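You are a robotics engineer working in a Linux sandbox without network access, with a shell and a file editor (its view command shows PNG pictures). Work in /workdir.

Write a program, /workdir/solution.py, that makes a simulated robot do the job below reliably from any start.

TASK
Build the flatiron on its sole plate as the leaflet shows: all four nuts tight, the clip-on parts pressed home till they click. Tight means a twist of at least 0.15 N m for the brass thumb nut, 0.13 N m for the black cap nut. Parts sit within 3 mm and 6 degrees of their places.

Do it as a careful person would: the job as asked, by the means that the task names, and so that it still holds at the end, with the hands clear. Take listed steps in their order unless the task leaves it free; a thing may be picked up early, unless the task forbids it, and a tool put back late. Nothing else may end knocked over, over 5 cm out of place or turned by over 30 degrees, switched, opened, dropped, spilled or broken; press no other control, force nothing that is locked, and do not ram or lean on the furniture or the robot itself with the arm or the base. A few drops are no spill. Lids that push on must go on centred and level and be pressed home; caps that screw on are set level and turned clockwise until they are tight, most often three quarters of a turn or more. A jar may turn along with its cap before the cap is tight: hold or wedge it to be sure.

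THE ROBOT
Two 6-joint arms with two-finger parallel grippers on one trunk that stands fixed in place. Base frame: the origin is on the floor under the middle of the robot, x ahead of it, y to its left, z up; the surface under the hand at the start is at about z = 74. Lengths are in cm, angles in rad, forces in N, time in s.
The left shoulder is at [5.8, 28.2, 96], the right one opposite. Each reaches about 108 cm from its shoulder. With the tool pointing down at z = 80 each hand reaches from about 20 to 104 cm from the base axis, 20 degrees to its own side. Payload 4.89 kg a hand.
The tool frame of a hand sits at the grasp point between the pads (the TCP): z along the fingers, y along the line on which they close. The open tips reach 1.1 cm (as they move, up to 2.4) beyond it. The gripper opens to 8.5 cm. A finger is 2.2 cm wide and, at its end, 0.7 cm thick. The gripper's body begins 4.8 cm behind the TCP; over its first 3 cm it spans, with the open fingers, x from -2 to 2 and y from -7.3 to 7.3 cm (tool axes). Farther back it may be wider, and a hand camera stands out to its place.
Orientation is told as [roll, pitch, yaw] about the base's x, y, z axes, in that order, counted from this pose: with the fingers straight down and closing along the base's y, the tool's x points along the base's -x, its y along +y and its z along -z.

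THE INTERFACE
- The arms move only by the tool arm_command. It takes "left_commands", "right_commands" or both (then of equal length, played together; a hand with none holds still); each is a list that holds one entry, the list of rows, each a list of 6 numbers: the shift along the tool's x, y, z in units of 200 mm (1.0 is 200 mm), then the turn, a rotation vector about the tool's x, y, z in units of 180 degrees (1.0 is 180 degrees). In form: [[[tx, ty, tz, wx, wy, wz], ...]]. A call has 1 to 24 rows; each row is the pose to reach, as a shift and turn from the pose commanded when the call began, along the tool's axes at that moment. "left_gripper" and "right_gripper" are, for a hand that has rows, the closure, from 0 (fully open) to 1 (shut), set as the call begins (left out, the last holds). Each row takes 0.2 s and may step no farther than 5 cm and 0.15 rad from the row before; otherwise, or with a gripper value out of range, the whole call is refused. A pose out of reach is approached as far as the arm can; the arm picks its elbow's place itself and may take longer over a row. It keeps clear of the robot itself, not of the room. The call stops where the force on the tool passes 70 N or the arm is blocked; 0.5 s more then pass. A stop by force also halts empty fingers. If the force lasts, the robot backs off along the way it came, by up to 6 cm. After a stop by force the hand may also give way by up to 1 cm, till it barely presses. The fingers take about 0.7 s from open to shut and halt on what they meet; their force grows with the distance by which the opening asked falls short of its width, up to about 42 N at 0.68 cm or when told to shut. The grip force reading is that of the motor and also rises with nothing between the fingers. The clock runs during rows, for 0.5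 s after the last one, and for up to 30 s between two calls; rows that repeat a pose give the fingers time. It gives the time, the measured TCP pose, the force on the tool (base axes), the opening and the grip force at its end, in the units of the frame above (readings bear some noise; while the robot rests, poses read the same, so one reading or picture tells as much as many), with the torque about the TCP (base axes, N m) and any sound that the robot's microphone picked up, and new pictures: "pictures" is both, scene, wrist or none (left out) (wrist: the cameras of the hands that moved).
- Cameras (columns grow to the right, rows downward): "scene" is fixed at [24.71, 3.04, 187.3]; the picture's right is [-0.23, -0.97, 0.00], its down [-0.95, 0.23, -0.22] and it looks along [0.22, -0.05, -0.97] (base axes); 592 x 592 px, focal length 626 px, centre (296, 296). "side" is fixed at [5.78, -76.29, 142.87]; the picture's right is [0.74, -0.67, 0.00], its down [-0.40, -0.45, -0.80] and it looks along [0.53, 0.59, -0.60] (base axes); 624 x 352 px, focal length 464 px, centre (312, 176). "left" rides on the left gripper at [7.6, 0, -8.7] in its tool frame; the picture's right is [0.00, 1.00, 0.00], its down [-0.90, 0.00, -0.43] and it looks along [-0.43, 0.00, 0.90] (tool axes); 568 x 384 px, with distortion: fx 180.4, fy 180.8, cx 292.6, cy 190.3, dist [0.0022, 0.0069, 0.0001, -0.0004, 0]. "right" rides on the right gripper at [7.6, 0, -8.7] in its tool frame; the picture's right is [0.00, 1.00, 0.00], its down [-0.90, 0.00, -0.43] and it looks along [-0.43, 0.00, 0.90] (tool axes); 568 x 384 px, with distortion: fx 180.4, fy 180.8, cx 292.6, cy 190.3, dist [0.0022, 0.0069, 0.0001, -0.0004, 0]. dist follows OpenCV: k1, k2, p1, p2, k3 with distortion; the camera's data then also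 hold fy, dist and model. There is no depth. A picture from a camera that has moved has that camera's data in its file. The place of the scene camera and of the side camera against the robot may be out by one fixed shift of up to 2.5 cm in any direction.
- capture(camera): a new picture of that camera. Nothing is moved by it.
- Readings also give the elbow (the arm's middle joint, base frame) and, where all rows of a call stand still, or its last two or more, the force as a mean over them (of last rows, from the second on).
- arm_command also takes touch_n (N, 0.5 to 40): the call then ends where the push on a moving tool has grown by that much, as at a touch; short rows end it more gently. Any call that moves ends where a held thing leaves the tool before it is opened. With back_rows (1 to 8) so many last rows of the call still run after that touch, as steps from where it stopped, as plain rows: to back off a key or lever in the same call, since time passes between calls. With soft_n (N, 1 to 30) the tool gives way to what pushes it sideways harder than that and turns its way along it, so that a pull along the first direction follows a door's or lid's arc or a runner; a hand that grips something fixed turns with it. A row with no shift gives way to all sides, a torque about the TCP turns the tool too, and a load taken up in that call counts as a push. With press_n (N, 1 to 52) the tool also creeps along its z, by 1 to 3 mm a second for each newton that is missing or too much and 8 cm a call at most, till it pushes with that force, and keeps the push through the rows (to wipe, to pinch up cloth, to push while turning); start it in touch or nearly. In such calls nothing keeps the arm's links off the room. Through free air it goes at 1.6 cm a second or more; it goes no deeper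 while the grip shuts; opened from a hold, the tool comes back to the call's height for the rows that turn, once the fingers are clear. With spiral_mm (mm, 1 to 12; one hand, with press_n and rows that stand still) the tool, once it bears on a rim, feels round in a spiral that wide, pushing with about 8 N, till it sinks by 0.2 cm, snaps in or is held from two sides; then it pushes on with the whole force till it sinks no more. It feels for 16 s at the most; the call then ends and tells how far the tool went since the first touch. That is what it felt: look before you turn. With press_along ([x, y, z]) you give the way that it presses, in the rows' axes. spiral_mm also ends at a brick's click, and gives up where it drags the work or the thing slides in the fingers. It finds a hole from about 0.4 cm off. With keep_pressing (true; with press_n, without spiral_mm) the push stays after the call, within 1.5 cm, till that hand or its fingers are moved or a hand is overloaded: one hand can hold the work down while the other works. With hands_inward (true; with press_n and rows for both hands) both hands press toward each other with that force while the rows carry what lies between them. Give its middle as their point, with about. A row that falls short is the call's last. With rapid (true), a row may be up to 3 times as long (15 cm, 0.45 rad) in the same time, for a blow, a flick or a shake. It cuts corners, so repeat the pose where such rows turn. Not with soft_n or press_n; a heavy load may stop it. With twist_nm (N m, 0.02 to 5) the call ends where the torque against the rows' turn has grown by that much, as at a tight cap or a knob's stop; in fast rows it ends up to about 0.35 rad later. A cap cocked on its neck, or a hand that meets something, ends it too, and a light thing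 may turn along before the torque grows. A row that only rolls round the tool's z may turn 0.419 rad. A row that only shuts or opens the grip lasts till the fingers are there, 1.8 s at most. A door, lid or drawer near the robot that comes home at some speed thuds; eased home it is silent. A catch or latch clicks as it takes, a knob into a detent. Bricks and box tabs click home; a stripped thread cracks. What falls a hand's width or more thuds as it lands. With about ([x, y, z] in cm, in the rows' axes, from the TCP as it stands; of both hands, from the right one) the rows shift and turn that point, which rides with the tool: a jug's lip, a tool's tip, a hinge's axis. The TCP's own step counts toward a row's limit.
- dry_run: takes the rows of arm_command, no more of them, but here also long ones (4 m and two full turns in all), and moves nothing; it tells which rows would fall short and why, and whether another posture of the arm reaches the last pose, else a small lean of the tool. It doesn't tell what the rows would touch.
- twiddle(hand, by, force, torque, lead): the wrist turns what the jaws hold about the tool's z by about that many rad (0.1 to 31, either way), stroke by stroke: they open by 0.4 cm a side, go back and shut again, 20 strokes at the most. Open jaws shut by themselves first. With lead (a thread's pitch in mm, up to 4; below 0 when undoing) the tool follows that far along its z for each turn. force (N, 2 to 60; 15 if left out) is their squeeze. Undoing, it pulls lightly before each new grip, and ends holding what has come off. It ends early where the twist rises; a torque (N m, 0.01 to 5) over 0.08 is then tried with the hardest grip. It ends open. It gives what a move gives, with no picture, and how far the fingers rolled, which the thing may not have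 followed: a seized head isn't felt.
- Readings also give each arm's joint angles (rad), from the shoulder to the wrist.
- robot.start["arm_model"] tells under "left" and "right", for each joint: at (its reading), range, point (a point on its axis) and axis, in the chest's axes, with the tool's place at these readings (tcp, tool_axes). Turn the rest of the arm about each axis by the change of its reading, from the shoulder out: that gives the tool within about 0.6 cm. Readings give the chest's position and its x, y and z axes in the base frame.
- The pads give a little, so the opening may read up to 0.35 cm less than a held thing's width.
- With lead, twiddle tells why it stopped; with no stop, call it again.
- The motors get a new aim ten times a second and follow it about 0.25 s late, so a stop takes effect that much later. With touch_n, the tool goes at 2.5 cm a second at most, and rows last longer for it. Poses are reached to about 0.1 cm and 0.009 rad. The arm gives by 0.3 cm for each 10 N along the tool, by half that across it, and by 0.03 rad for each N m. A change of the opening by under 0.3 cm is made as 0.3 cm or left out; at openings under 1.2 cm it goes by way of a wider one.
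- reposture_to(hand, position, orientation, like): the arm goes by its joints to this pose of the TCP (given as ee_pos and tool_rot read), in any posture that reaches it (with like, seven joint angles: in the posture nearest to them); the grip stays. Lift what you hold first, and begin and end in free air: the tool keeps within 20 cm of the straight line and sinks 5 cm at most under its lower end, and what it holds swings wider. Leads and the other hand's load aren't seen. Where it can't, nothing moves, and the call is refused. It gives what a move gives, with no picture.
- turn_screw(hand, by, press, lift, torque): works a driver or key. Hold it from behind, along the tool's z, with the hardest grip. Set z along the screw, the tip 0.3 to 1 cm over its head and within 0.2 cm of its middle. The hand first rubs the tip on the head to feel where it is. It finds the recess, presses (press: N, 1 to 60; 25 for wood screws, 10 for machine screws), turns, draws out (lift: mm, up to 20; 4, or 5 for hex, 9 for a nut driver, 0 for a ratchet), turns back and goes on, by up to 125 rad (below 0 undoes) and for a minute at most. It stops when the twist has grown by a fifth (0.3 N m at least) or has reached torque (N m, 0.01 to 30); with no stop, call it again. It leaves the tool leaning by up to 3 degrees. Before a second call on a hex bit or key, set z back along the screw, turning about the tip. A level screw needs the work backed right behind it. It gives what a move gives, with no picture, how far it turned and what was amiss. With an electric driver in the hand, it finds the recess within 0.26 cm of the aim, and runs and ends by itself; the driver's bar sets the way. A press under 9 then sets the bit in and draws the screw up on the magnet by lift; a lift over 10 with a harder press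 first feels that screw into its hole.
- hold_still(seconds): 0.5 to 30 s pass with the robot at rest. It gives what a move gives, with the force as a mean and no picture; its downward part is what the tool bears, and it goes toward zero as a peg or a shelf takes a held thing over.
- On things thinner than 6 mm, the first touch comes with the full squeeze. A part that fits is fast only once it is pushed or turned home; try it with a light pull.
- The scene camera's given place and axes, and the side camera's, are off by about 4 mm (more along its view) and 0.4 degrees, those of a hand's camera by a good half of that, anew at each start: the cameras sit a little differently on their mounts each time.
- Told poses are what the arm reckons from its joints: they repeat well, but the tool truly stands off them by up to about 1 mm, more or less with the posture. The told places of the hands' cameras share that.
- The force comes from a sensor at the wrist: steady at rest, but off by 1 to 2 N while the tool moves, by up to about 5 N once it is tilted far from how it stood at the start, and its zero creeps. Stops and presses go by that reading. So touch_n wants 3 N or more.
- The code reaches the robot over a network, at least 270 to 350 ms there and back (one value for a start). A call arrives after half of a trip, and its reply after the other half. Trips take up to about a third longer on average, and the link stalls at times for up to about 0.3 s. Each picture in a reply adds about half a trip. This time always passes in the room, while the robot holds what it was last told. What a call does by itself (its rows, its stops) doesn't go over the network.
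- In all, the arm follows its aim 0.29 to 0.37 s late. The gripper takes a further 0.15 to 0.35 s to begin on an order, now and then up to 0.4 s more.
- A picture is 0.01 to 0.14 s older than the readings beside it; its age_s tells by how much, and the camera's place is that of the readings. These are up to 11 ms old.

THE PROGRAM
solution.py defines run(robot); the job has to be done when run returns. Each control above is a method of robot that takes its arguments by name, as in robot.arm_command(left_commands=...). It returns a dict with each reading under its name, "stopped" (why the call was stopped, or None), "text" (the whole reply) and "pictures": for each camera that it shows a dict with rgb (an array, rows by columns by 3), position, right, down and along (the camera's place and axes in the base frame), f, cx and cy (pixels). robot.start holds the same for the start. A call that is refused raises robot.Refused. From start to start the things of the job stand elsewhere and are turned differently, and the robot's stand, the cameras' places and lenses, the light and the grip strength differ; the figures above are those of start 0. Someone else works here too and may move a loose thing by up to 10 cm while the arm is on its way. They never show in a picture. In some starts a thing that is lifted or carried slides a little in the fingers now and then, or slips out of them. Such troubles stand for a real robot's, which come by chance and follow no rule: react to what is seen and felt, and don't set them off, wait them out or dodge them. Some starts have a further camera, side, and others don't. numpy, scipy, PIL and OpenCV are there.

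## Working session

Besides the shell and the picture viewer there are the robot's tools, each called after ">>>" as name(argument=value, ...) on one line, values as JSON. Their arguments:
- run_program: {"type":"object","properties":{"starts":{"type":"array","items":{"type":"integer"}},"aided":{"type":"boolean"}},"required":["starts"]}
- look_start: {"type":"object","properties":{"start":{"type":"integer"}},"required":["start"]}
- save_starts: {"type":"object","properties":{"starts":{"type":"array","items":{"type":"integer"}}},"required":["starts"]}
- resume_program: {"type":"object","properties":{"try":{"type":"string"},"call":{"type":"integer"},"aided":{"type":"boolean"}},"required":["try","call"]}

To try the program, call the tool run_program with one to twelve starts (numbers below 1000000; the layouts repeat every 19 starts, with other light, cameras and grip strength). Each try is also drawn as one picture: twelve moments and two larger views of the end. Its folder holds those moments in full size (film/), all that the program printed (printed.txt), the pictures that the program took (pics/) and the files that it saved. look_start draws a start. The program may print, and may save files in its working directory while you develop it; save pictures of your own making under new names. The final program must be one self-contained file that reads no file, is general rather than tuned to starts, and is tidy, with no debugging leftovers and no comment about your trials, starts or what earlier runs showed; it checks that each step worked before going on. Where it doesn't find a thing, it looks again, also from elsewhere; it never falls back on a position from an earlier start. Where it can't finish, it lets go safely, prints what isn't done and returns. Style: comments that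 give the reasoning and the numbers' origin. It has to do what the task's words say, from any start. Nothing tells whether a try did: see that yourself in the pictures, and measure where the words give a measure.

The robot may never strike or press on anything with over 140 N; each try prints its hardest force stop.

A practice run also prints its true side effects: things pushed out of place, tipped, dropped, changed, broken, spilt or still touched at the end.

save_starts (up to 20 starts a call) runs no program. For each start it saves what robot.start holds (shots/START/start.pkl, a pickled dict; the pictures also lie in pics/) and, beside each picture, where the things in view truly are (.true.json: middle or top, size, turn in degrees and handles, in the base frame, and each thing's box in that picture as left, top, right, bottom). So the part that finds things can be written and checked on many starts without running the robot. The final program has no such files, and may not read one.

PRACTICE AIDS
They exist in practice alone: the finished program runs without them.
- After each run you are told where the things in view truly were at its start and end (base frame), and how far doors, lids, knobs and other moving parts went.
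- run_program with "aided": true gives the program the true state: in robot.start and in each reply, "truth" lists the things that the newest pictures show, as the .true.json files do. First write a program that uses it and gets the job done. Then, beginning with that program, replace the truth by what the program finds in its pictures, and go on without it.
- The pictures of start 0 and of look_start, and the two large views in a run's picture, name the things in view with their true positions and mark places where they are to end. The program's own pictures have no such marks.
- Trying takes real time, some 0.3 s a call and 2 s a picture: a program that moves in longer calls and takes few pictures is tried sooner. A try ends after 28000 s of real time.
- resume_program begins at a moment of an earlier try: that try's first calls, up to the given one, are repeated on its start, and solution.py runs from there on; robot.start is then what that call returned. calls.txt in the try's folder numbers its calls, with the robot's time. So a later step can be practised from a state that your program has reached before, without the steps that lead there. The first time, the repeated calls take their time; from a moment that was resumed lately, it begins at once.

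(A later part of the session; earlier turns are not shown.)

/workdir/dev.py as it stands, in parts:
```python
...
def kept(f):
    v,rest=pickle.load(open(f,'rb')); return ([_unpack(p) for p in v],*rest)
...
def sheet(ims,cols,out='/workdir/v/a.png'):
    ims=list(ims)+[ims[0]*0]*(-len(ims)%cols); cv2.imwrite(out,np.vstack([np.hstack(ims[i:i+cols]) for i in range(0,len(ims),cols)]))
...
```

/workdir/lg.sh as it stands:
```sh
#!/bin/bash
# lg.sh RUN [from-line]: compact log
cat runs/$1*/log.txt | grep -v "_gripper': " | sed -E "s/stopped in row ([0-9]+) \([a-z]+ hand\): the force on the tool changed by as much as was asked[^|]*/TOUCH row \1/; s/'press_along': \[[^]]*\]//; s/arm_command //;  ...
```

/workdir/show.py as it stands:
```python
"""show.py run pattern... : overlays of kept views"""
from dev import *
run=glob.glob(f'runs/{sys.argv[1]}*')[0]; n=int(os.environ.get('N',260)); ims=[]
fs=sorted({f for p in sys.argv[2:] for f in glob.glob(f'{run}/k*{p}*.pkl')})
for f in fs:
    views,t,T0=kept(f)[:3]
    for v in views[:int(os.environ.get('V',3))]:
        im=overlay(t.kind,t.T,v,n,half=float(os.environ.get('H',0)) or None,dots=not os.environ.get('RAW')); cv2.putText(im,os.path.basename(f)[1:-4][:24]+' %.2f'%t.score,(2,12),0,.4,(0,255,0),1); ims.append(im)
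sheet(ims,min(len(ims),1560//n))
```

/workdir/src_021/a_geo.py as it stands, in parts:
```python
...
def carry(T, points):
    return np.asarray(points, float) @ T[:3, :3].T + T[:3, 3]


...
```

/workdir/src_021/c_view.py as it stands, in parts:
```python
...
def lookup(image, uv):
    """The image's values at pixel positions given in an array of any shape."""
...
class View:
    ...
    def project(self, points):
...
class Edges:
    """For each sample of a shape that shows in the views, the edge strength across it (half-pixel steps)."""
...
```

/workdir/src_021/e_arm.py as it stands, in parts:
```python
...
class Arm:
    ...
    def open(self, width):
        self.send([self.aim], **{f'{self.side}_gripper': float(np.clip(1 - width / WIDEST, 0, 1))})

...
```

View /workdir/v/a.png

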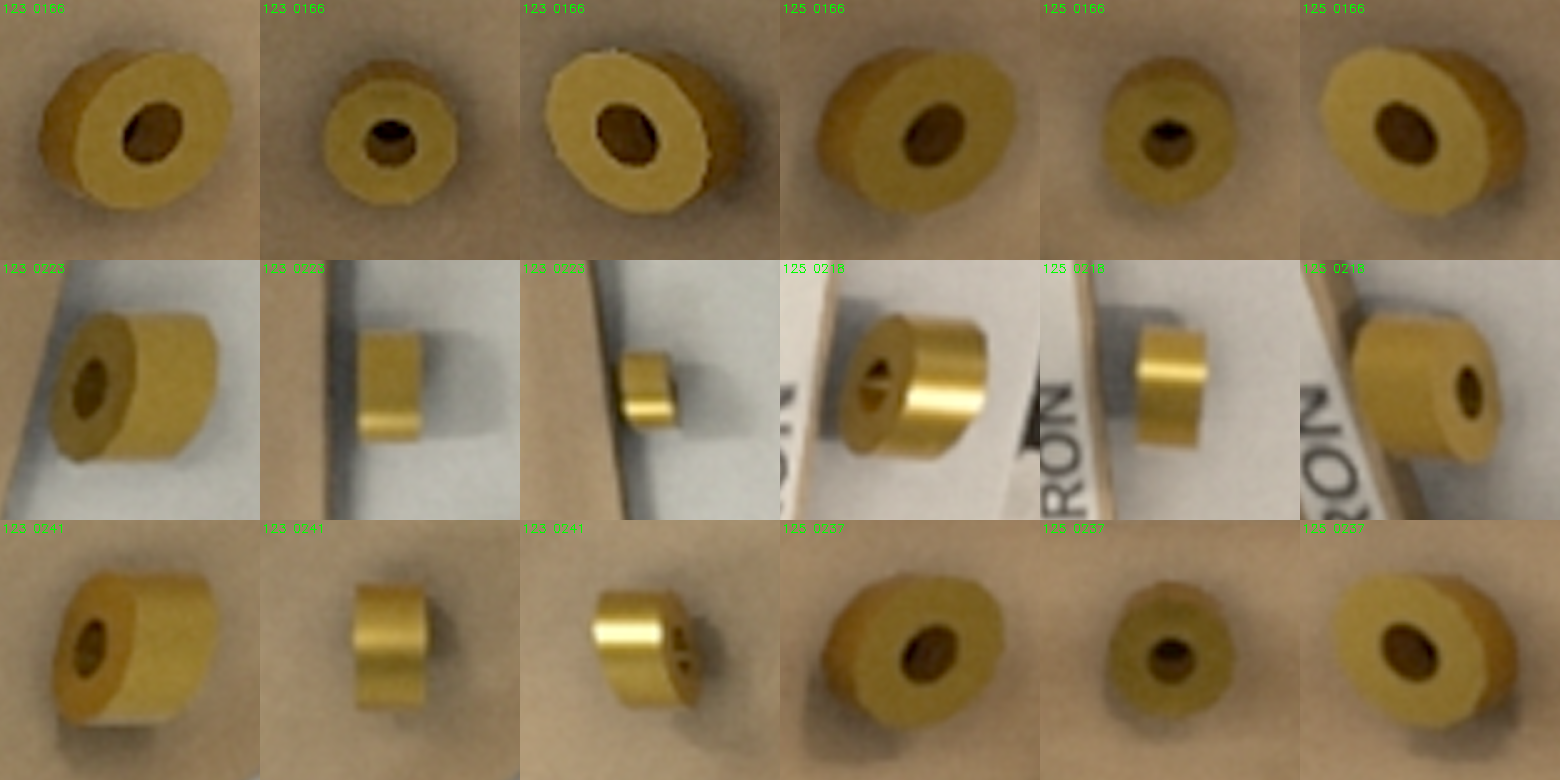

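```bash
cd /workdir; ls runs/021_start125/film | head -5; ls runs/021_start125/pics | head -3; cat > t35.py <<'E'
from dev import *
for run in ('116','123','125'):
    for f in sorted(glob.glob(f'runs/021_start{run}/k*inspect_brass*'))[:4]:
        views,t,T0=kept(f)[:3]; print(run,os.path.basename(f)[:5],t.centre,t.T[:3,2])
def hole_r(f):
    views,t,T0=kept(f)[:3]
    if abs(t.T[2,2])<.99: return None
    out=[]
    for v in views:
        rs=np.arange(.2,1.3,.01); a=np.arange(48)*PI/24
        P=np.stack([np.outer(rs,np.cos(a)),np.outer(rs,np.sin(a)),np.full((len(rs),48),1.1)],-1)
        prof=lookup(v.rgb[...,0],v.project(carry(t.T,P))).mean(1); lo=prof[:5].mean(); hi=prof[45:60].mean()
        out.append(rs[np.argmax(prof>(lo+hi)/2)])
    return np.array(out)
for d in sorted(glob.glob('runs/021_*')):
    print(d[-3:],[(os.path.basename(f)[1:5],str(hole_r(f))) for f in sorted(glob.glob(d+'/k*inspect_brass*')) if hole_r(f) is not None])
E
python t35.py; grep -h -A1 "lowered" runs/021_*/log.txt | grep -c . ; for d in runs/021_*; do echo ${d: -3} $(grep -h "lowered" $d/log.txt | sed -E 's/.*lowered \[ *[-0-9.]+ +[-0-9.]+ +([-0-9.]+) *\]/\1/'); done
```

```text
00_0s.png
01_49s.png
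02_149s.png
03_235s.png
04_363s.png
000_left.json
000_left.png
000_right.json
116 k0166 [57.389  7.322 75.443] [-0. -0.  1.]
116 k0222 [ 32.552 -24.114  75.071] [-0.993 -0.12   0.   ]
123 k0166 [70.135 24.013 75.487] [-0.  0.  1.]
123 k0223 [79.231  3.446 75.071] [0.999 0.036 0.   ]
123 k0241 [74.054  5.481 75.961] [-0.711 -0.703 -0.   ]
123 k0260 [72.306  3.32  75.441] [-0.  0.  1.]
125 k0166 [ 50.551 -13.375  75.451] [-0.  0.  1.]
125 k0218 [32.761 -1.4   75.071] [ 0.991 -0.131 -0.   ]
125 k0237 [37.821  0.379 75.443] [-0.  0.  1.]
114 [('0168', '[0.42 0.41 0.42]'), ('0221', '[0.42 0.42 0.43]')]
115 [('0165', '[0.43 0.42 0.43]'), ('0220', '[0.43 0.41 0.42]')]
116 [('0166', '[0.41 0.39 0.41]')]
117 [('0169', '[0.43 0.43 0.42]'), ('0221', '[0.42 0.42 0.42]')]
118 [('0168', '[0.42 0.41 0.41]'), ('0223', '[0.41 0.4  0.4 ]')]
119 [('0215', '[0.43 0.42 0.43]'), ('0270', '[0.43 0.43 0.43]')]
120 [('0165', '[0.42 0.4  0.41]'), ('0217', '[0.42 0.4  0.41]')]
122 [('0224', '[0.41 0.4  0.4 ]')]
123 [('0166', '[0.43 0.42 0.43]'), ('0260', '[0.43 0.41 0.43]')]
125 [('0166', '[0.42 0.41 0.42]'), ('0237', '[0.42 0.41 0.42]')]
131 [('0168', '[0.42 0.41 0.42]'), ('0225', '[0.42 0.4  0.42]')]
132 [('0169', '[0.43 0.43 0.43]'), ('0227', '[0.41 0.41 0.41]')]
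440
114 0.372 0.437 1.769 0.38 0.385 0.156 0.442 0.16 2.776 2.339 0.056 0.959 0.428 0.151 0.199 0.681 0.22 0.093
115 0.328 0.336 0.038 0.47 0.4 0.09 0.47 0.061 0.017 0.064 0.485 0.502 0.174 0.202 0.391 1.193 0.112
116 0.53 0.452 -0.056 1.149
117 0.312 0.267 1.833 0.431 0.457 0.155 0.364 0.17 -0.039 0.039 1.002 0.881 1.022 0.152 0.155 1.173 0.148
118 0.485 0.412 1.841 0.453 1.021 0.104 0.429 0.074
119 0.313 0.298 0.461 0.426 0.45 0.28 0.445 -0.061 -0.082 0.035 0.444 0.486 0.007 0.014 -0.084 -0.026 -0.094 0.053
120 0.42 0.268 0.043 0.401 1.182 0.102 0.379 0.222 0.676 0.046 1.019 0.432 0.787 0.076 0.3 1.166 0.171
122 0.394 0.265 -0.024 0.37 0.275
123 0.494 0.199 0.044 1.131 0.095
125 0.38 0.401 0.106 0.402 0.04
131 0.392 0.313 -0.006 1.212 0.42 0.397 0.403 0.168 -0.047 0.059 0.457 0.92 1.001 0.11 0.137 1.216 0.152
132 0.39 0.486 1.802 1.202 0.342 0.165 0.476 0.164 -0.05 0.069 0.87 0.466 0.982 0.199 0.102 1.214
```

```bash
cd /workdir; python - <<'E'
from dev import *
for n in ('0223','0241','0260'):
    views,t,T0=kept(glob.glob(f'runs/021_start123/k{n}_inspect*')[0])[:3]; print(n,t.T[:3,2],T0[:3,2])
E
echo; ./lg.sh 021_start119 | sed -n '/inspect thermostat/,$p' | grep -v twiddle | cut -c1-230 | head -90
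```

```text
0223 [0.999 0.036 0.   ] [0.999 0.035 0.   ]
0241 [-0.711 -0.703 -0.   ] [0.707 0.707 0.   ]
0260 [-0.  0.  1.] [-0.249  0.249  0.936]

[402 1136s] inspect thermostat 0.835 was 0.723 moved 0.123 [50.462 11.147 75.844] tilt 90.000
[402 1136s] plan left relocate 0.037 0.634 lean [0.94, 0.27]
[406 1145s] hover thermostat 0.730 [-0.02  -0.017  0.   ]
  [407 1148s] {'touch_n': 5.0} -> [50.51, 11.14, 77.42] w=4.01 F=[-0.8, -0.9, 1.3] M=[0.01, -0.08, -0.01] 
[410 1154s] held thermostat 0.505 0.622 shift [-0.029 -0.015  0.064] turn [-0.007 -0.028  0.004]
  [412 1162s] {'touch_n': 5.0} -> [50.99, 11.63, 77.87] w=2.6 F=[-0.4, 1.1, 1.3] M=[-0.14, -0.1, -0.04] TOUCH row 14
[421 1177s] inspect thermostat 0.420 was 0.835 moved 1.330 [52.8   11.611 75.751] tilt 90.000
[421 1177s] plan left relocate 0.047 0.740 lean [0.94, 0.51]
[424 1183s] hover thermostat 0.236 [-0.139  0.025 -0.   ]
  [425 1186s] {'touch_n': 5.0} -> [53.31, 11.57, 77.38] w=3.95 F=[-1.2, -1.4, 0.7] M=[0.09, -0.07, -0.08] 
[428 1191s] held thermostat 0.092 0.308 shift [-0.248 -0.     0.104] turn [-0.     0.164  0.   ]
  [430 1200s] {'touch_n': 5.0} -> [52.04, 11.6, 77.49] w=2.6 F=[-0.9, 2.6, 3.7] M=[-0.18, -0.07, -0.23] 
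[439 1215s] inspect thermostat 0.412 was 0.420 moved 0.316 [54.112 11.544 77.235] tilt 0.000
[439 1215s] plan left fit 0.026 0.060 lean [0.0, 0.0]
[442 1221s] hover thermostat 0.422 [-0.03  -0.004  0.   ]
  [443 1224s] {'touch_n': 5.0} -> [54.1, 11.51, 78.47] w=3.95 F=[-0.5, 1.0, 0.5] M=[-0.15, -0.07, 0.0] 
[446 1229s] held thermostat 0.077 0.426 shift [-0.019 -0.004  0.546] turn [ 0.001 -0.119  0.001]
[450 1237s] parent sole plate 0.789 [62.593 -2.716 75.697] [ 0.038 -0.073  0.043] -1.576
[452 1241s] held thermostat 0.395 0.408 shift [-0.006 -0.005  0.007] turn [-0.001 -0.001  0.003]
  [456 1248s] {'touch_n': 5.0} -> [62.88, -2.69, 80.74] w=2.6 F=[0.6, 1.2, 4.0] M=[0.01, -0.1, 0.05] 
[456 1248s] lowered [ 0.043  0.017 -0.061]
  [457 1252s] {'press_n': 22, } -> [62.91, -2.69, 80.63] w=2.6 F=[-3.5, 3.6, 22.9] M=[-0.04, -0.03, 0.04] 
[458 1254s] pressed 22 [62.87 -2.68 80.64] False
  [459 1257s] {'press_n': 52, } -> [62.87, -2.71, 79.85] w=2.6 F=[-7.9, 3.7, 51.9] M=[0.29, 0.22, 0.02] 
[460 1259s] pressed 52 [62.84 -2.7  79.87] False
  [461 1263s] {'press_n': 52, } -> [62.86, -2.71, 79.85] w=2.6 F=[-5.0, 3.2, 51.4] M=[0.24, 0.15, 0.04] 
[462 1264s] pressed 52 [62.82 -2.67 79.87] False
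[465 1270s] resync [-0.29  0.21 -0.3 ] 0.014
  [468 1276s] {'touch_n': 5.0} -> [62.52, -2.73, 83.01] w=0.0 F=[-0.6, 0.1, 0.7] M=[-0.02, -0.05, 0.01] 
[468 1276s] top [-0.073 -0.014 -0.301]
  [469 1279s] {'press_n': 22, } -> [62.52, -2.73, 81.21] w=0.0 F=[-0.2, 0.3, 1.8] M=[-0.05, -0.04, 0.0] stops so far: 1, the hardest at 70 N | stopped in row 7 (left hand): the force on the tool passed its limit at 70 N (the readi
[469 1279s] pressed 22 [62.52 -2.73 81.21] False
  [470 1283s] {'press_n': 52, } -> [62.55, -2.75, 81.19] w=0.0 F=[-12.5, 8.6, 50.7] M=[0.13, 0.35, -0.02] stops so far: 1, the hardest at 70 N
  [471 1284s] {} -> [62.44, -2.63, 81.21] w=0.0 F=[1.5, -1.3, 6.5] M=[-0.07, -0.12, 0.02] stops so far: 1, the hardest at 70 N
[471 1284s] pressed 52 [62.44 -2.63 81.21] False
  [472 1288s] {'press_n': 52, } -> [62.48, -2.66, 81.18] w=0.0 F=[-8.3, 5.9, 53.8] M=[0.11, 0.27, 0.0] stops so far: 1, the hardest at 70 N
  [473 1289s] {} -> [62.26, -2.59, 81.22] w=0.0 F=[1.7, -3.4, 6.4] M=[0.01, -0.05, 0.01] stops so far: 1, the hardest at 70 N
[473 1289s] pressed 52 [62.26 -2.59 81.22] False
  [474 1292s] {} -> [62.2, -2.45, 84.89] w=0.0 F=[-0.4, 0.1, -0.1] M=[-0.01, -0.03, -0.01] stops so far: 1, the hardest at 70 N
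  [475 1294s] {} -> [68.25, -9.18, 83.46] w=0.0 F=[-0.5, 0.4, 0.7] M=[-0.05, -0.06, 0.02] stops so far: 1, the hardest at 70 N
  [476 1295s] {} -> [68.26, -9.18, 83.47] w=0.0 F=[-0.5, 0.3, 0.7] M=[-0.05, -0.06, 0.01] stops so far: 1, the hardest at 70 N
[476 1295s] resync [-0.317  0.181 -0.336] 0.007
  [477 1296s] {} -> [68.6, 3.67, 83.73] w=0.0 F=[-0.6, 0.0, 0.3] M=[0.0, -0.07, 0.01] stops so far: 1, the hardest at 70 N
  [478 1298s] {} -> [68.59, 3.63, 83.73] w=0.0 F=[-0.9, -0.2, 0.3] M=[0.02, -0.11, 0.01] stops so far: 1, the hardest at 70 N
[478 1298s] PLACED thermostat 0.372 0.461 [-0.098  0.001  0.   ] 0.000 other [0.006 0.03  0.352]
  [479 1301s] {} -> [40.06, 66.05, 106.01] w=0.0 F=[-0.6, 0.1, 0.3] M=[-0.01, -0.08, 0.0] stops so far: 1, the hardest at 70 N
  [480 1303s] {} -> [88.61, -36.24, 83.93] w=4.77 F=[-0.1, 0.0, -0.6] M=[-0.04, -0.01, 0.0] stops so far: 1, the hardest at 70 N
  [481 1304s] {} -> [88.54, -36.31, 83.95] w=4.77 F=[-0.2, -0.2, -0.5] M=[0.0, -0.03, 0.0] stops so far: 1, the hardest at 70 N
  [482 1307s] {} -> [77.19, -35.52, 84.01] w=4.77 F=[-0.2, 0.3, -0.3] M=[-0.08, -0.03, 0.02] stops so far: 1, the hardest at 70 N
  [483 1309s] {} -> [77.2, -35.65, 83.99] w=4.77 F=[0.3, -0.1, -0.1] M=[-0.01, 0.06, 0.02] stops so far: 1, the hardest at 70 N
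[483 1309s] resync [ 0.064 -0.013  0.182] 0.006
  [484 1311s] {} -> [70.2, -26.39, 83.87] w=4.77 F=[0.1, -0.2, -0.1] M=[0.02, -0.02, 0.03] stops so far: 1, the hardest at 70 N
  [485 1312s] {} -> [70.21, -26.43, 83.84] w=4.77 F=[-0.1, -0.3, -0.4] M=[0.02, -0.06, 0.01] stops so far: 1, the hardest at 70 N
[485 1312s] inspect cover 0.525 was 0.542 moved 0.061 [ 76.728 -36.375  76.608] tilt 0.000
[485 1312s] plan right fit 0.032 0.347 lean [0.0, 0.0]
  [487 1317s] {} -> [77.36, -36.71, 81.89] w=8.51 F=[0.0, 0.1, -0.1] M=[-0.06, 0.0, 0.04] stops so far: 1, the hardest at 70 N
  [488 1318s] {} -> [77.36, -36.69, 81.91] w=8.51 F=[0.1, 0.0, -0.2] M=[-0.05, 0.01, 0.04] stops so far: 1, the hardest at 70 N
[488 1318s] hover cover 0.713 [0.003 0.002 0.   ]
  [489 1321s] {'touch_n': 5.0} -> [77.36, -36.69, 78.44] w=8.51 F=[-0.7, -0.5, -0.1] M=[0.05, -0.1, 0.04] stops so far: 1, the hardest at 70 N
  [491 1325s] {} -> [77.36, -36.7, 82.43] w=7.85 F=[0.1, -0.6, -1.5] M=[0.06, 0.0, 0.01] stops so far: 1, the hardest at 70 N
  [492 1326s] {} -> [77.39, -36.72, 82.5] w=7.85 F=[0.1, -0.8, -1.7] M=[0.08, 0.01, 0.02] stops so far: 1, the hardest at 70 N
[492 1326s] held cover 0.326 0.611 shift [-0.035  0.023  0.002] turn [ 0.009 -0.002 -0.005]
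  [493 1330s] {} -> [51.31, -8.72, 88.36] w=7.71 F=[0.3, -0.7, -1.5] M=[0.05, 0.01, 0.0] stops so far: 1, the hardest at 70 N
  [494 1331s] {} -> [51.32, -8.74, 88.35] w=7.71 F=[0.2, -0.5, -1.4] M=[0.03, 0.01, -0.01] stops so far: 1, the hardest at 70 N
  [495 1334s] {} -> [73.67, -8.86, 88.37] w=7.71 F=[-0.6, -0.7, -1.0] M=[0.03, -0.1, 0.02] stops so far: 1, the hardest at 70 N
  [496 1335s] {} -> [73.66, -8.85, 88.34] w=7.71 F=[-0.7, -0.7, -0.7] M=[0.02, -0.11, 0.02] stops so far: 1, the hardest at 70 N
[496 1335s] parent sole plate 0.836 [62.573 -2.929 75.615] [-0.02  -0.213 -0.083] -1.574
  [497 1337s] {} -> [62.44, -4.77, 85.89] w=7.71 F=[-0.6, -0.3, -1.0] M=[0.01, -0.06, 0.03] stops so far: 1, the hardest at 70 N
  [498 1338s] {} -> [62.45, -4.78, 85.88] w=7.71 F=[-0.6, -0.5, -0.8] M=[0.04, -0.07, 0.03] stops so far: 1, the hardest at 70 N
[498 1338s] held cover -0.002 0.626 shift [ 0.142 -0.009  0.203] turn [-0.013 -0.006  0.002]
  [499 1340s] {} -> [62.47, -4.87, 85.56] w=7.71 F=[-0.1, -0.3, -1.1] M=[0.02, -0.01, 0.04] stops so far: 1, the hardest at 70 N
  [500 1341s] {} -> [62.56, -4.97, 85.52] w=7.71 F=[-0.4, -0.3, -1.1] M=[0.02, -0.05, 0.03] stops so far: 1, the hardest at 70 N
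  [501 1347s] {'touch_n': 5.0} -> [62.56, -4.96, 79.35] w=7.71 F=[1.5, -0.5, 1.8] M=[0.04, 0.12, 0.03] stops so far: 1, the hardest at 70 N
[501 1347s] lowered [ 0.019 -0.013 -0.082]
  [503 1351s] {} -> [62.54, -5.0, 84.3] w=8.51 F=[-0.1, -0.2, -0.2] M=[0.0, -0.02, 0.01] stops so far: 1, the hardest at 70 N
  [504 1352s] {} -> [62.54, -5.0, 84.28] w=8.51 F=[0.0, -0.3, -0.3] M=[0.02, 0.0, 0.01] stops so far: 1, the hardest at 70 N
  [505 1354s] {} -> [51.42, -8.9, 91.27] w=8.51 F=[-0.3, -0.1, -0.1] M=[-0.02, -0.03, 0.01] stops so far: 1, the hardest at 70 N
  [506 1355s] {} -> [51.43, -8.89, 91.26] w=8.51 F=[-0.4, -0.2, 0.2] M=[-0.01, -0.05, 0.01] stops so far: 1, the hardest at 70 N
  [507 1357s] {} -> [73.39, -9.11, 91.35] w=8.51 F=[-0.8, -0.2, -0.4] M=[0.0, -0.12, 0.02] stops so far: 1, the hardest at 70 N
  [508 1358s] {} -> [73.39, -9.11, 91.35] w=8.51 F=[-0.8, -0.4, -0.1] M=[0.02, -0.11, 0.02] stops so far: 1, the hardest at 70 N
[508 1358s] PLACED cover 0.674 0.705 [-0.003 -0.045 -0.   ] 0.000 other [-0.011 -0.037 -0.041]
  [509 1361s] {} -> [64.31, -42.84, 83.35] w=8.51 F=[-0.2, 0.4, 0.0] M=[-0.08, -0.04, 0.03] stops so far: 1, the hardest at 70 N
  [510 1362s] {} -> [64.29, -42.87, 83.35] w=8.51 F=[-0.3, 0.3, -0.2] M=[-0.07, -0.04, 0.02] stops so far: 1, the hardest at 70 N
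  [511 1364s] {} -> [59.5, -32.48, 83.41] w=8.51 F=[0.0, -0.3, -0.1] M=[0.01, 0.01, 0.04] stops so far: 1, the hardest at 70 N
  [512 1365s] {} -> [59.5, -32.48, 83.4] w=8.51 F=[-0.2, -0.2, -0.3] M=[-0.01, -0.01, 0.04] stops so far: 1, the hardest at 70 N
  [513 1367s] {} -> [64.24, -22.07, 83.42] w=8.51 F=[-0.4, -0.3, 0.3] M=[0.0, -0.05, 0.02] stops so far: 1, the hardest at 70 N
  [514 1368s] {} -> [64.26, -22.04, 83.41] w=8.51 F=[-0.1, -0.4, 0.3] M=[0.02, -0.01, 0.02] stops so far: 1, the hardest at 70 N
[514 1368s] inspect deck 0.957 was 0.897 moved 0.038 [ 58.788 -32.469  76.175] tilt 0.000
[514 1368s] plan right fit 0.261 0.355 lean [0.0, 0.0]
  [516 1373s] {} -> [58.74, -30.77, 81.25] w=7.45 F=[0.0, 0.2, -0.6] M=[-0.07, 0.0, 0.02] stops so far: 1, the hardest at 70 N
```

```bash
cd /workdir; sed -i 's/^cat runs\/\$1\*\/log.txt | /cat runs\/$1*\/log.txt | sed -E "s\/stops so far: [0-9]+, the hardest at [0-9]+ N ?\\\\|? ?\/\/" | grep -v "{} -> .*\\] $" | /' lg.sh; cat lg.sh | tail -1 | cut -c1-200; N=200 V=3 python show.py 021_start119 0402 0410 0421 0428 0439 0446 0478; cp v/a.png v/b.png; for r in 114 115 132; do echo == $r; ./lg.sh 021_start$r | grep "thermostat\|plan.*relo" | cut -c1-170; done
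```

```text
cat runs/$1*/log.txt | sed -E "s/stops so far: [0-9]+, the hardest at [0-9]+ N ?\\|? ?//" | grep -v "{} -> .*\] $" | grep -v "_gripper': " | sed -E "s/stopped in row ([0-9]+) \([a-z]+ hand\): the forc
== 114
[68 129s] survey 0.516 [55.976 -3.554] [('heating element', 0.94), ('insulating plate', 1.05), ('pressure plate', 0.69), ('deck', 0.94), ('cover', 0.41), ('handle', 0.57)
[273 873s] plan right relocate 0.645 0.825 lean [0.49, 0.84]
[354 1040s] inspect thermostat 0.782 was 0.685 moved 0.041 [40.85  15.847 75.759] tilt 90.000
[354 1040s] plan left relocate 0.424 0.575 lean [1.03, 0.18]
[358 1050s] hover thermostat 0.775 [ 0.019 -0.088  0.   ]
[362 1058s] held thermostat 0.398 0.741 shift [0.012 0.012 0.111] turn [ 0.004  0.008 -0.002]
[374 1084s] inspect thermostat 0.338 was 0.782 moved 0.764 [42.62  15.421 76.791] tilt 0.000
[374 1084s] TROUBLE the thermostat is not where it was
[405 1136s] survey 0.546 [55.992 -3.547] [('deck', 0.94), ('cover', 0.41), ('handle', 0.58), ('cap nut', 0.74), ('dial', 1.17), ('lamp', 0.66), ('heel rest', 0.79), ('cor
[412 1168s] inspect thermostat 0.786 was 0.614 moved 0.045 [42.613 15.444 76.792] tilt 0.000
[415 1174s] hover thermostat 0.869 [-0.001  0.006 -0.   ]
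[419 1182s] held thermostat 0.659 0.743 shift [-0.062 -0.002  0.023] turn [-0.003  0.05   0.002]
[425 1194s] held thermostat 0.745 0.746 shift [-0.004 -0.002  0.005] turn [-0.002 -0.     0.   ]
[871 2470s] plan right relocate 0.190 0.579 lean [0.24, 0.0]
[889 2513s] plan right relocate 0.385 0.634 lean [1.03, 0.54]
[936 2621s] plan left relocate 0.007 0.466 lean [0.0, 0.0]
[954 2663s] plan left relocate 0.086 0.931 lean [0.62, 0.96]
== 115
[68 123s] survey 0.571 [55.977 -3.511] [('heating element', 0.96), ('insulating plate', 1.07), ('pressure plate', 0.78), ('deck', 1.0), ('handle', 0.61), ('cover', 0.55),
[271 846s] plan left relocate 0.035 0.649 lean [0.49, 0.84]
[349 1002s] inspect thermostat 0.797 was 0.833 moved 0.084 [ 46.814 -16.417  75.781] tilt 90.000
[349 1002s] plan right relocate 0.219 0.658 lean [0.94, 0.27]
[353 1011s] hover thermostat 0.815 [-0.01   0.021  0.   ]
[357 1019s] held thermostat 0.613 0.722 shift [ 0.006  0.02  -0.033] turn [ 0.004  0.011 -0.002]
[368 1043s] inspect thermostat 0.346 was 0.797 moved 0.738 [ 46.775 -16.779  76.798] tilt 0.000
[368 1043s] TROUBLE the thermostat is not where it was
[399 1099s] survey 0.543 [55.955 -3.511] [('deck', 1.03), ('handle', 0.65), ('cover', 0.44), ('thermostat', 0.78), ('cap nut', 0.68), ('cap nut', 0.61), ('dial', 1.2), ('
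[405 1122s] inspect thermostat 0.730 was 0.784 moved 0.079 [ 46.762 -16.782  76.791] tilt 0.000
[408 1128s] hover thermostat 0.886 [-0.038 -0.001  0.   ]
[412 1136s] held thermostat 0.662 0.694 shift [-0.019 -0.007 -0.007] turn [-0.001  0.004  0.   ]
[418 1148s] held thermostat 0.691 0.721 shift [-0.034  0.004  0.04 ] turn [-0.002  0.002  0.002]
[509 1330s] plan right relocate 3.141 0.461 lean [0.14, 0.0]
[814 2276s] plan right relocate 0.143 0.307 lean [0.0, 0.0]
[832 2327s] plan right relocate 0.045 0.418 lean [0.0, 0.0]
[851 2381s] plan left relocate 0.519 1.162 lean [0.67, 0.9]
[905 2508s] plan right relocate 0.417 0.777 lean [1.07, 0.51]
== 132
[68 128s] survey 0.527 [60.967 -8.5  ] [('heating element', 0.88), ('insulating plate', 0.92), ('pressure plate', 0.69), ('deck', 0.96), ('handle', 0.71), ('cover', 0.42)
[280 867s] plan right relocate 0.488 0.794 lean [0.49, 0.84]
[361 1034s] inspect thermostat 0.779 was 0.701 moved 0.056 [ 43.508 -23.297  75.134] tilt 82.205
[361 1034s] plan right relocate 1.158 0.629 lean [0.71, 0.36]
[365 1045s] hover thermostat 0.739 [ 0.003  0.061 -0.   ]
[369 1054s] held thermostat 0.684 0.737 shift [ 0.023  0.004 -0.067] turn [ 0.002  0.017 -0.002]
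[380 1078s] inspect thermostat 0.412 was 0.779 moved 1.255 [ 48.637 -19.545  75.753] tilt 90.000
[380 1078s] plan right relocate 0.092 0.687 lean [1.03, 0.3]
[383 1084s] hover thermostat 0.212 [-0.061  0.068 -0.   ]
[387 1093s] held thermostat 0.136 0.320 shift [-0.257 -0.     0.133] turn [-0.001  0.204  0.   ]
[398 1118s] inspect thermostat 0.662 was 0.412 moved 1.377 [ 50.964 -19.471  75.783] tilt 90.000
[398 1118s] plan right relocate 0.087 0.741 lean [1.03, 0.42]
[401 1124s] hover thermostat 0.441 [-0.074 -0.009 -0.   ]
[405 1132s] held thermostat 0.246 0.320 shift [-0.028 -0.003  0.125] turn [ 0.002 -0.029 -0.002]
[416 1154s] inspect thermostat 0.116 was 0.662 moved 2.185 [ 54.23  -19.868  77.146] tilt 0.000
[416 1154s] TROUBLE the thermostat is not where it was
[447 1212s] survey 0.562 [60.973 -8.525] [('deck', 1.07), ('handle', 0.69), ('cover', 0.47), ('thermostat', 0.65), ('cap nut', 0.88), ('cap nut', 0.65), ('dial', 1.15), (
[453 1236s] inspect thermostat 0.799 was 0.650 moved 0.056 [ 56.509 -19.182  76.791] tilt 0.000
[456 1242s] hover thermostat 0.948 [0.026 0.014 0.   ]
[460 1250s] held thermostat 0.576 0.656 shift [-0.026  0.003 -0.011] turn [ 0.002 -0.009 -0.002]
[466 1261s] held thermostat 0.672 0.688 shift [-0.009 -0.012  0.007] turn [-0.001  0.015 -0.003]
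[598 1691s] plan right relocate 0.332 0.884 lean [1.03, 0.54]
[618 1737s] plan right relocate 0.049 0.703 lean [0.76, 0.45]
[786 2237s] plan right relocate 0.024 0.530 lean [0.0, 0.0]
[812 2303s] plan right relocate 0.499 1.249 lean [0.58, 0.99]
[869 2436s] plan left relocate 0.736 0.820 lean [1.07, 0.51]
[917 2529s] plan left relocate 0.202 1.268 lean [0.62, 1.08]
```

View /workdir/v/b.png

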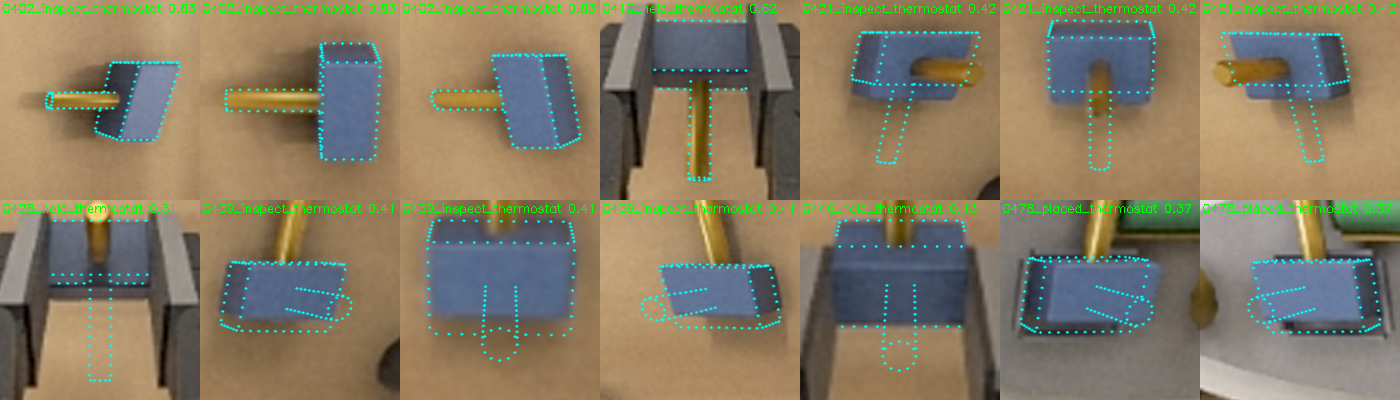

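```bash
cd /workdir; cat > stats.py <<'E'
import re,glob,sys,collections
D=collections.defaultdict(list)
for d in sorted(glob.glob(f'runs/{sys.argv[1]}*')):
    for l in open(d+'/log.txt'):
        m=re.match(r'\[(\d+) \d+s\] (inspect|hover|held|parent|PLACED) ([a-z ]+) (-?[\d.]+) (-?[\d.]+)?',l)
        if m: D[m[2],m[3]].append((float(m[5] if m[2]=='held' else m[4]),d.split('start')[1],m[1]))
for k in sorted(D):
    v=sorted(D[k]); print(f'{k[0]:8}{k[1]:17} n={len(v):3} med {v[len(v)//2][0]:.2f} max {v[-1][0]:.2f} low:',' '.join(f'{s:.2f}({r}:{n})' for s,r,n in v[:4]))
E
python stats.py 021
```

```text
PLACED  brass nut         n= 31 med 0.72 max 0.82 low: 0.43(118:273) 0.46(122:269) 0.54(125:671) 0.56(125:585)
PLACED  cap nut           n= 14 med 0.81 max 0.87 low: 0.75(120:563) 0.76(131:519) 0.78(115:693) 0.79(120:511)
PLACED  cover             n=  8 med 0.63 max 0.67 low: 0.12(114:584) 0.58(114:620) 0.60(115:458) 0.61(131:437)
PLACED  deck              n=  7 med 0.78 max 0.84 low: 0.73(114:648) 0.73(131:467) 0.76(115:552) 0.78(119:538)
PLACED  dial              n= 11 med -0.11 max -0.08 low: -0.18(119:892) -0.16(119:810) -0.14(119:692) -0.12(119:974)
PLACED  heating element   n= 12 med 0.53 max 0.74 low: 0.40(116:99) 0.44(120:98) 0.49(122:99) 0.50(118:99)
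PLACED  insulating plate  n= 12 med 0.51 max 0.66 low: 0.39(116:129) 0.44(122:129) 0.45(132:129) 0.47(118:129)
PLACED  pressure plate    n= 12 med 0.44 max 0.52 low: 0.27(116:160) 0.31(122:160) 0.39(120:159) 0.41(114:162)
PLACED  thermostat        n=  1 med 0.37 max 0.37 low: 0.37(119:478)
held    brass nut         n= 49 med 1.11 max 1.27 low: 0.64(123:248) 0.69(122:180) 0.76(118:230) 0.87(114:228)
held    cap nut           n= 30 med 0.66 max 1.05 low: 0.37(117:484) 0.51(132:626) 0.51(115:565) 0.51(115:653)
held    cord guard        n= 16 med 0.43 max 0.71 low: 0.29(117:794) 0.31(115:913) 0.34(120:800) 0.35(131:878)
held    cover             n= 28 med 0.49 max 0.67 low: 0.05(118:452) 0.06(114:450) 0.08(114:472) 0.08(114:461)
held    deck              n= 16 med 1.03 max 1.07 low: 0.87(115:535) 0.96(115:516) 0.99(131:456) 0.99(132:525)
held    dial              n= 25 med 1.23 max 1.32 low: 0.89(119:1075) 1.15(117:607) 1.18(120:576) 1.18(119:993)
held    fuse              n= 16 med 0.59 max 0.61 low: 0.49(114:334) 0.52(132:341) 0.53(117:337) 0.54(118:339)
held    handle            n= 20 med 0.54 max 0.62 low: 0.42(120:609) 0.42(114:802) 0.43(115:738) 0.47(117:644)
held    heating element   n= 24 med 0.66 max 0.81 low: 0.52(120:82) 0.54(122:82) 0.54(122:88) 0.55(118:82)
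held    heel rest         n= 25 med 0.58 max 0.91 low: 0.43(115:858) 0.45(131:827) 0.46(117:739) 0.49(131:846)
held    insulating plate  n= 24 med 0.82 max 0.91 low: 0.59(132:118) 0.59(118:118) 0.69(131:118) 0.72(123:118)
held    lamp              n= 15 med 0.52 max 0.73 low: 0.35(120:674) 0.41(114:849) 0.44(115:783) 0.45(120:692)
held    pressure plate    n= 30 med 0.63 max 0.77 low: 0.36(132:155) 0.38(119:202) 0.40(114:155) 0.41(118:155)
held    terminal block    n= 24 med 0.74 max 1.03 low: 0.51(120:278) 0.54(118:286) 0.59(117:284) 0.59(120:302)
held    thermostat        n= 28 med 0.69 max 0.81 low: 0.31(119:428) 0.32(132:387) 0.32(132:405) 0.41(119:452)
hover   brass nut         n= 26 med 0.96 max 1.14 low: 0.56(123:244) 0.78(122:176) 0.79(122:227) 0.80(116:169)
hover   cap nut           n= 16 med 0.72 max 1.08 low: 0.56(120:521) 0.63(117:480) 0.65(117:535) 0.66(114:658)
hover   cord guard        n= 11 med 0.66 max 0.74 low: 0.58(120:796) 0.61(120:778) 0.64(114:957) 0.64(131:874)
hover   cover             n= 10 med 0.59 max 0.74 low: 0.42(118:437) 0.45(120:401) 0.52(114:524) 0.54(115:436)
hover   deck              n=  9 med 1.09 max 1.11 low: 1.04(115:512) 1.06(132:515) 1.08(115:467) 1.08(131:446)
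hover   dial              n= 13 med 1.17 max 1.23 low: 0.73(120:572) 1.11(119:655) 1.13(119:901) 1.14(115:703)
hover   fuse              n=  8 med 0.86 max 0.89 low: 0.83(118:329) 0.83(132:331) 0.83(120:320) 0.84(117:327)
hover   handle            n=  6 med 0.65 max 0.73 low: 0.60(115:731) 0.61(117:637) 0.65(120:605) 0.65(114:798)
hover   heating element   n= 12 med 0.84 max 0.91 low: 0.76(116:78) 0.77(122:78) 0.78(120:78) 0.79(119:78)
hover   heel rest         n= 19 med 0.59 max 0.84 low: 0.40(131:823) 0.49(117:735) 0.50(115:854) 0.51(132:815)
hover   insulating plate  n= 12 med 1.01 max 1.03 low: 0.76(116:108) 0.97(120:107) 0.97(119:108) 0.98(117:108)
hover   lamp              n=  9 med 0.75 max 0.85 low: 0.61(120:670) 0.65(114:845) 0.70(132:760) 0.71(117:706)
hover   pressure plate    n= 13 med 0.71 max 0.83 low: 0.57(119:185) 0.62(116:139) 0.63(132:139) 0.66(120:137)
hover   terminal block    n= 16 med 0.93 max 1.09 low: 0.45(117:280) 0.53(114:276) 0.56(120:274) 0.70(131:282)
hover   thermostat        n= 20 med 0.78 max 0.96 low: 0.21(132:383) 0.24(119:424) 0.42(119:442) 0.44(132:401)
inspect brass nut         n= 28 med 0.94 max 1.08 low: 0.70(122:173) 0.74(118:223) 0.75(122:224) 0.77(116:166)
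inspect cap nut           n= 18 med 0.69 max 1.04 low: 0.24(115:609) 0.62(120:518) 0.65(117:470) 0.67(132:543)
inspect cord guard        n= 15 med 0.75 max 0.84 low: 0.61(120:793) 0.66(117:806) 0.68(114:973) 0.69(131:889)
inspect cover             n= 10 med 0.50 max 0.65 low: 0.41(114:443) 0.41(118:434) 0.41(131:413) 0.47(132:481)
inspect deck              n=  9 med 1.01 max 1.04 low: 0.83(114:626) 0.92(115:528) 0.96(119:514) 0.98(115:509)
inspect dial              n= 13 med 1.22 max 1.43 low: 1.08(117:600) 1.11(132:691) 1.12(120:569) 1.16(131:579)
inspect fuse              n=  8 med 0.89 max 0.91 low: 0.87(120:317) 0.88(118:326) 0.88(132:328) 0.89(115:317)
inspect handle            n=  6 med 0.61 max 0.65 low: 0.57(120:602) 0.59(114:795) 0.60(115:728) 0.61(131:614)
inspect heating element   n= 12 med 0.86 max 0.89 low: 0.80(119:75) 0.81(120:75) 0.82(115:75) 0.82(122:75)
inspect heel rest         n= 23 med 0.72 max 0.81 low: 0.25(131:697) 0.41(114:909) 0.46(132:832) 0.48(117:751)
inspect insulating plate  n= 12 med 0.98 max 1.04 low: 0.89(131:105) 0.90(115:103) 0.93(119:105) 0.95(116:105)
inspect lamp              n= 10 med 0.74 max 0.79 low: 0.69(114:842) 0.71(120:648) 0.71(117:696) 0.72(117:703)
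inspect pressure plate    n= 13 med 0.65 max 0.79 low: 0.56(125:135) 0.57(132:136) 0.59(120:134) 0.61(122:135)
inspect terminal block    n= 22 med 0.80 max 1.06 low: 0.50(122:276) 0.51(122:447) 0.52(122:490) 0.54(122:319)
inspect thermostat        n= 24 med 0.75 max 0.83 low: 0.12(132:416) 0.34(114:374) 0.35(115:368) 0.37(118:378)
parent  cover             n=  7 med 0.70 max 0.76 low: 0.63(114:637) 0.68(131:454) 0.69(117:450) 0.70(115:539)
parent  deck              n= 32 med 0.81 max 0.92 low: 0.59(120:629) 0.66(114:822) 0.67(120:580) 0.68(115:756)
parent  handle            n= 17 med 0.63 max 0.66 low: 0.54(114:853) 0.58(120:696) 0.60(120:804) 0.60(115:787)
parent  sole plate        n= 91 med 0.82 max 1.00 low: 0.57(122:184) 0.61(116:177) 0.64(120:176) 0.66(120:228)
```

```bash
cd /workdir; for r in 114 118; do echo == $r; ./lg.sh 021_start$r | sed -n '/inspect cover/,$p' | cut -c1-200 | head -$((r==114?42:22)); done
```

```text
== 114
[443 1231s] inspect cover 0.412 was 0.411 moved 0.070 [ 69.255 -37.651  76.558] tilt 0.000
[443 1231s] plan right fit 0.245 0.349 lean [0.0, 0.0]
[446 1237s] hover cover 0.639 [ 0.028 -0.     0.   ]
  [447 1240s] {'touch_n': 5.0} -> [69.84, -36.99, 78.44] w=8.52 F=[-0.3, 0.6, 0.2] M=[-0.09, -0.02, 0.0] 
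[450 1246s] held cover -0.061 0.056 shift [ 0.083 -0.001  0.082] turn [ 0.001 -0.002  0.002]
[450 1246s] TROUBLE in hand the cover sits askew in the fingers
[461 1267s] held cover -0.038 0.083 shift [0.153 0.004 0.408] turn [0.007 0.003 0.005]
[461 1267s] TROUBLE in hand the cover sits askew in the fingers
[472 1287s] held cover 0.005 0.079 shift [ 0.13  -0.002  0.4  ] turn [0.001 0.002 0.003]
[472 1287s] TROUBLE the cover sits askew in the fingers
[473 1288s] resync [-0.09 -0.03 -0.13] 0.004
[480 1300s] resync [ 0.05  0.   -0.17] 0.002
  [485 1313s] {'touch_n': 5.0} -> [45.01, -12.01, 79.49] w=7.12 F=[-0.2, 1.1, 0.4] M=[-0.14, -0.03, 0.01] TOUCH row 11
[515 1365s] survey 0.561 [56.003 -3.514] [('cover', 0.62), ('deck', 0.98), ('handle', 0.55), ('cap nut', 0.77), ('cap nut', 0.64), ('dial', 1.2), ('lamp', 0.63), ('heel rest', 0.78), ('cord guard', 0.
[521 1385s] inspect cover 0.650 was 0.618 moved 0.021 [ 44.998 -13.686  76.663] tilt 0.000
[521 1385s] plan right fit 0.339 0.279 lean [0.0, 0.0]
[524 1390s] hover cover 0.520 [-0.01   0.047 -0.   ]
  [525 1393s] {'touch_n': 5.0} -> [45.05, -12.95, 78.49] w=8.52 F=[0.0, 0.5, 0.2] M=[-0.08, 0.01, 0.01] 
[528 1399s] held cover -0.079 0.166 shift [ 0.235 -0.009  0.215] turn [-0.008 -0.143  0.002]
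[533 1414s] parent sole plate 0.852 [57.458 -2.797 75.52 ] [ 0.003 -0.131 -0.079] -1.579
[535 1417s] held cover 0.075 0.204 shift [-0.106  0.001 -0.142] turn [-0.001  0.319 -0.   ]
  [538 1424s] {'touch_n': 5.0} -> [57.45, -4.74, 82.01] w=7.2 F=[0.5, 1.1, 1.4] M=[-0.19, 0.11, 0.01] TOUCH row 15
[538 1424s] lowered [0.036 0.015 2.776]
  [539 1428s] {'press_n': 11, } -> [57.5, -4.72, 82.0] w=7.2 F=[-1.4, 0.0, 9.8] M=[-0.04, 0.16, 0.04] 
[541 1431s] held cover 0.279 0.468 shift [-0.011 -0.002  0.043] turn [0.006 0.025 0.002]
[541 1431s] pushed [-0.01  -0.082  2.668] [1.  0.7 0.7]
  [542 1449s] {'press_n': 11, , 'spiral_mm': 3} -> [57.47, -5.08, 81.99] w=7.16 F=[2.0, 3.1, 5.9] M=[-0.14, 0.15, 0.0] the right tool went since the first touch: [0.06, -0.31, -0.01]
[544 1451s] resync [-0.05  0.03  0.01] 0.018
[544 1451s] held cover 0.141 0.445 shift [-0.116  0.003  0.05 ] turn [ 0.029 -0.004 -0.001]
[544 1451s] spiralled [ 0.114 -0.213  2.662] [1.6 0.7 3. ]
  [545 1469s] {'press_n': 11, , 'spiral_mm': 3} -> [57.42, -5.39, 81.99] w=7.08 F=[2.3, 2.8, 6.4] M=[-0.06, 0.09, -0.02] the right tool went since the first touch: [0.02, -0.34, 0.0]
[547 1472s] resync [-0.09  0.    0.  ] 0.018
[547 1472s] held cover 0.055 0.400 shift [-0.005 -0.022  0.031] turn [-0.014 -0.105 -0.004]
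[547 1472s] spiralled [-0.013 -0.252  2.837] [ 0.5  1.5 -0.3]
  [548 1486s] {'press_n': 11, , 'spiral_mm': 5} -> [57.04, -6.13, 81.65] w=6.96 F=[1.5, 1.7, 1.5] M=[-0.14, 0.14, -0.01] the right tool went since the first touch: [-0.28, -0.74, -0.37] | stopped in r
[548 1486s] TROUBLE the cover slipped out of the fingers
[579 1542s] survey 0.657 [55.992 -3.516] [('deck', 0.95), ('handle', 0.56), ('cover', 0.28), ('cap nut', 0.75), ('dial', 1.21), ('lamp', 0.65), ('heel rest', 0.8), ('cord guard', 0.6), ('cap nut', 0.5
[584 1570s] PLACED cover 0.120 0.276 [ 0.032 -0.03  -0.   ] 0.000 other [-0.037 -0.096  1.253]
[591 1583s] inspect cover 0.499 was 0.275 moved 0.530 [57.186 -4.042 78.806] tilt 8.899
[591 1583s] plan right fit 0.283 0.279 lean [0.16, 0.0]
[594 1590s] hover cover 0.586 [ 0.05  -0.014 -0.   ]
  [595 1593s] {'touch_n': 5.0} -> [57.2, -4.5, 80.71] w=8.52 F=[-0.3, 0.4, 0.0] M=[-0.04, -0.04, 0.0] 
== 118
[434 1254s] inspect cover 0.413 was 0.363 moved 0.182 [ 80.665 -46.892  76.589] tilt 0.000
[434 1254s] plan right fit 0.075 0.223 lean [0.0, 0.0]
[437 1260s] hover cover 0.416 [-0.048  0.084 -0.   ]
  [438 1264s] {'touch_n': 5.0} -> [79.97, -47.09, 78.44] w=8.51 F=[-0.1, 0.4, 0.7] M=[-0.04, -0.02, 0.01] 
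[441 1270s] held cover -0.110 0.108 shift [-0.112  0.008  0.125] turn [ 0.003  0.195 -0.009]
[441 1270s] TROUBLE in hand the cover sits askew in the fingers
[448 1283s] resync [-0.13 -0.08 -0.06] 0.003
[452 1291s] held cover -0.108 0.050 shift [0.161 0.007 0.134] turn [-0.002 -0.11  -0.   ]
[452 1291s] TROUBLE in hand the cover sits askew in the fingers
[463 1314s] held cover -0.073 0.141 shift [0.175 0.009 0.399] turn [-0.004 -0.104  0.001]
[463 1314s] TROUBLE the cover sits askew in the fingers
[473 1333s] resync [0.02 0.12 0.12] 0.002
[474 1336s] TROUBLE there is no room to put the cover down
[475 1337s] resync [-0.07 -0.15 -0.15] 0.002
[480 1346s] resync [0.11 0.07 0.09] 0.004
[485 1356s] TROUBLE there is no room to put the cover down
[496 1377s] TROUBLE there is no room to put the cover down
[507 1397s] TROUBLE there is no room to put the cover down
[508 1399s] resync [-0.12 -0.07  0.06] 0.003
[513 1408s] resync [0.12 0.1  0.04] 0.004
[518 1417s] TROUBLE there is no room to put the cover down
```

```bash
cd /workdir; grep -h "held cover" runs/021_*/log.txt | cut -c1-120 | head -0; for d in runs/021_*; do echo ${d: -3} $(grep -h "w=.*right_gripper\|_gripper" $d/log.txt | grep -o "w=7\.[0-9]*" | head -2) $(grep -h "held cover" $d/log.txt | head -2 | cut -d' ' -f1,5,6,7,8,9,10,11) ; done; cat > t36.py <<'E'
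from dev import *
ims=[]
for run,n in (('114','0450'),('118','0441'),('115','044'),('117','042')):
    f=sorted(glob.glob(f'runs/021_start{run}/k{n}*held_cover*'))[0]
    views,t,T0=kept(f)[:3]; v=views[0]
    im=(255*(v.rgb[...,::-1]/255)**.7).astype(np.uint8); im=cv2.resize(im,None,fx=1.35,fy=1.35,interpolation=cv2.INTER_CUBIC)
    for q in v.project(Edges(t.kind,T0,[v],2).points): cv2.circle(im,(int(q[0]*1.35),int(q[1]*1.35)),1,(255,0,255),-1)
    cv2.putText(im,run,(2,12),0,.5,(0,255,0),1); ims.append(im)
sheet(ims,2)
E
python t36.py
```

```text
114 w=7.44 w=7.44 [450 -0.061 0.056 shift [ 0.083 -0.001 [461 -0.038 0.083 shift [0.153 0.004 0.408] turn
115 w=7.43 w=7.48 [440 0.263 0.514 shift [-0.032 0.031 [447 0.491 0.666 shift [-0.015 -0.004 0.009]
116 w=7.45 w=7.45
117 w=7.45 w=7.45 [416 0.474 0.552 shift [-0.024 -0.012 -0.009] turn [422 0.537 0.578 shift [ 0.005 -0.003
118 w=7.44 w=7.44 [441 -0.110 0.108 shift [-0.112 0.008 [452 -0.108 0.050 shift [0.161 0.007 0.134] turn
119 w=7.45 w=7.49 [492 0.326 0.611 shift [-0.035 0.023 [498 -0.002 0.626 shift [ 0.142 -0.009
120 w=7.44 w=7.49 [405 0.281 0.519 shift [-0.004 -0.003 0.173] [411 0.541 0.524 shift [0.136 0.005 0.174] turn
122 w=7.45 w=7.45
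123 w=7.45 w=7.45
125 w=7.44 w=7.44
131 w=7.46 w=7.49 [420 0.274 0.490 shift [-0.043 0.014 [426 0.554 0.626 shift [-0.003 -0.001 0.016]
132 w=7.42 w=7.42 [488 0.410 0.521 shift [-0.057 -0.004 0.008] [495 0.441 0.595 shift [0.034 0.016 0.011] turn
```

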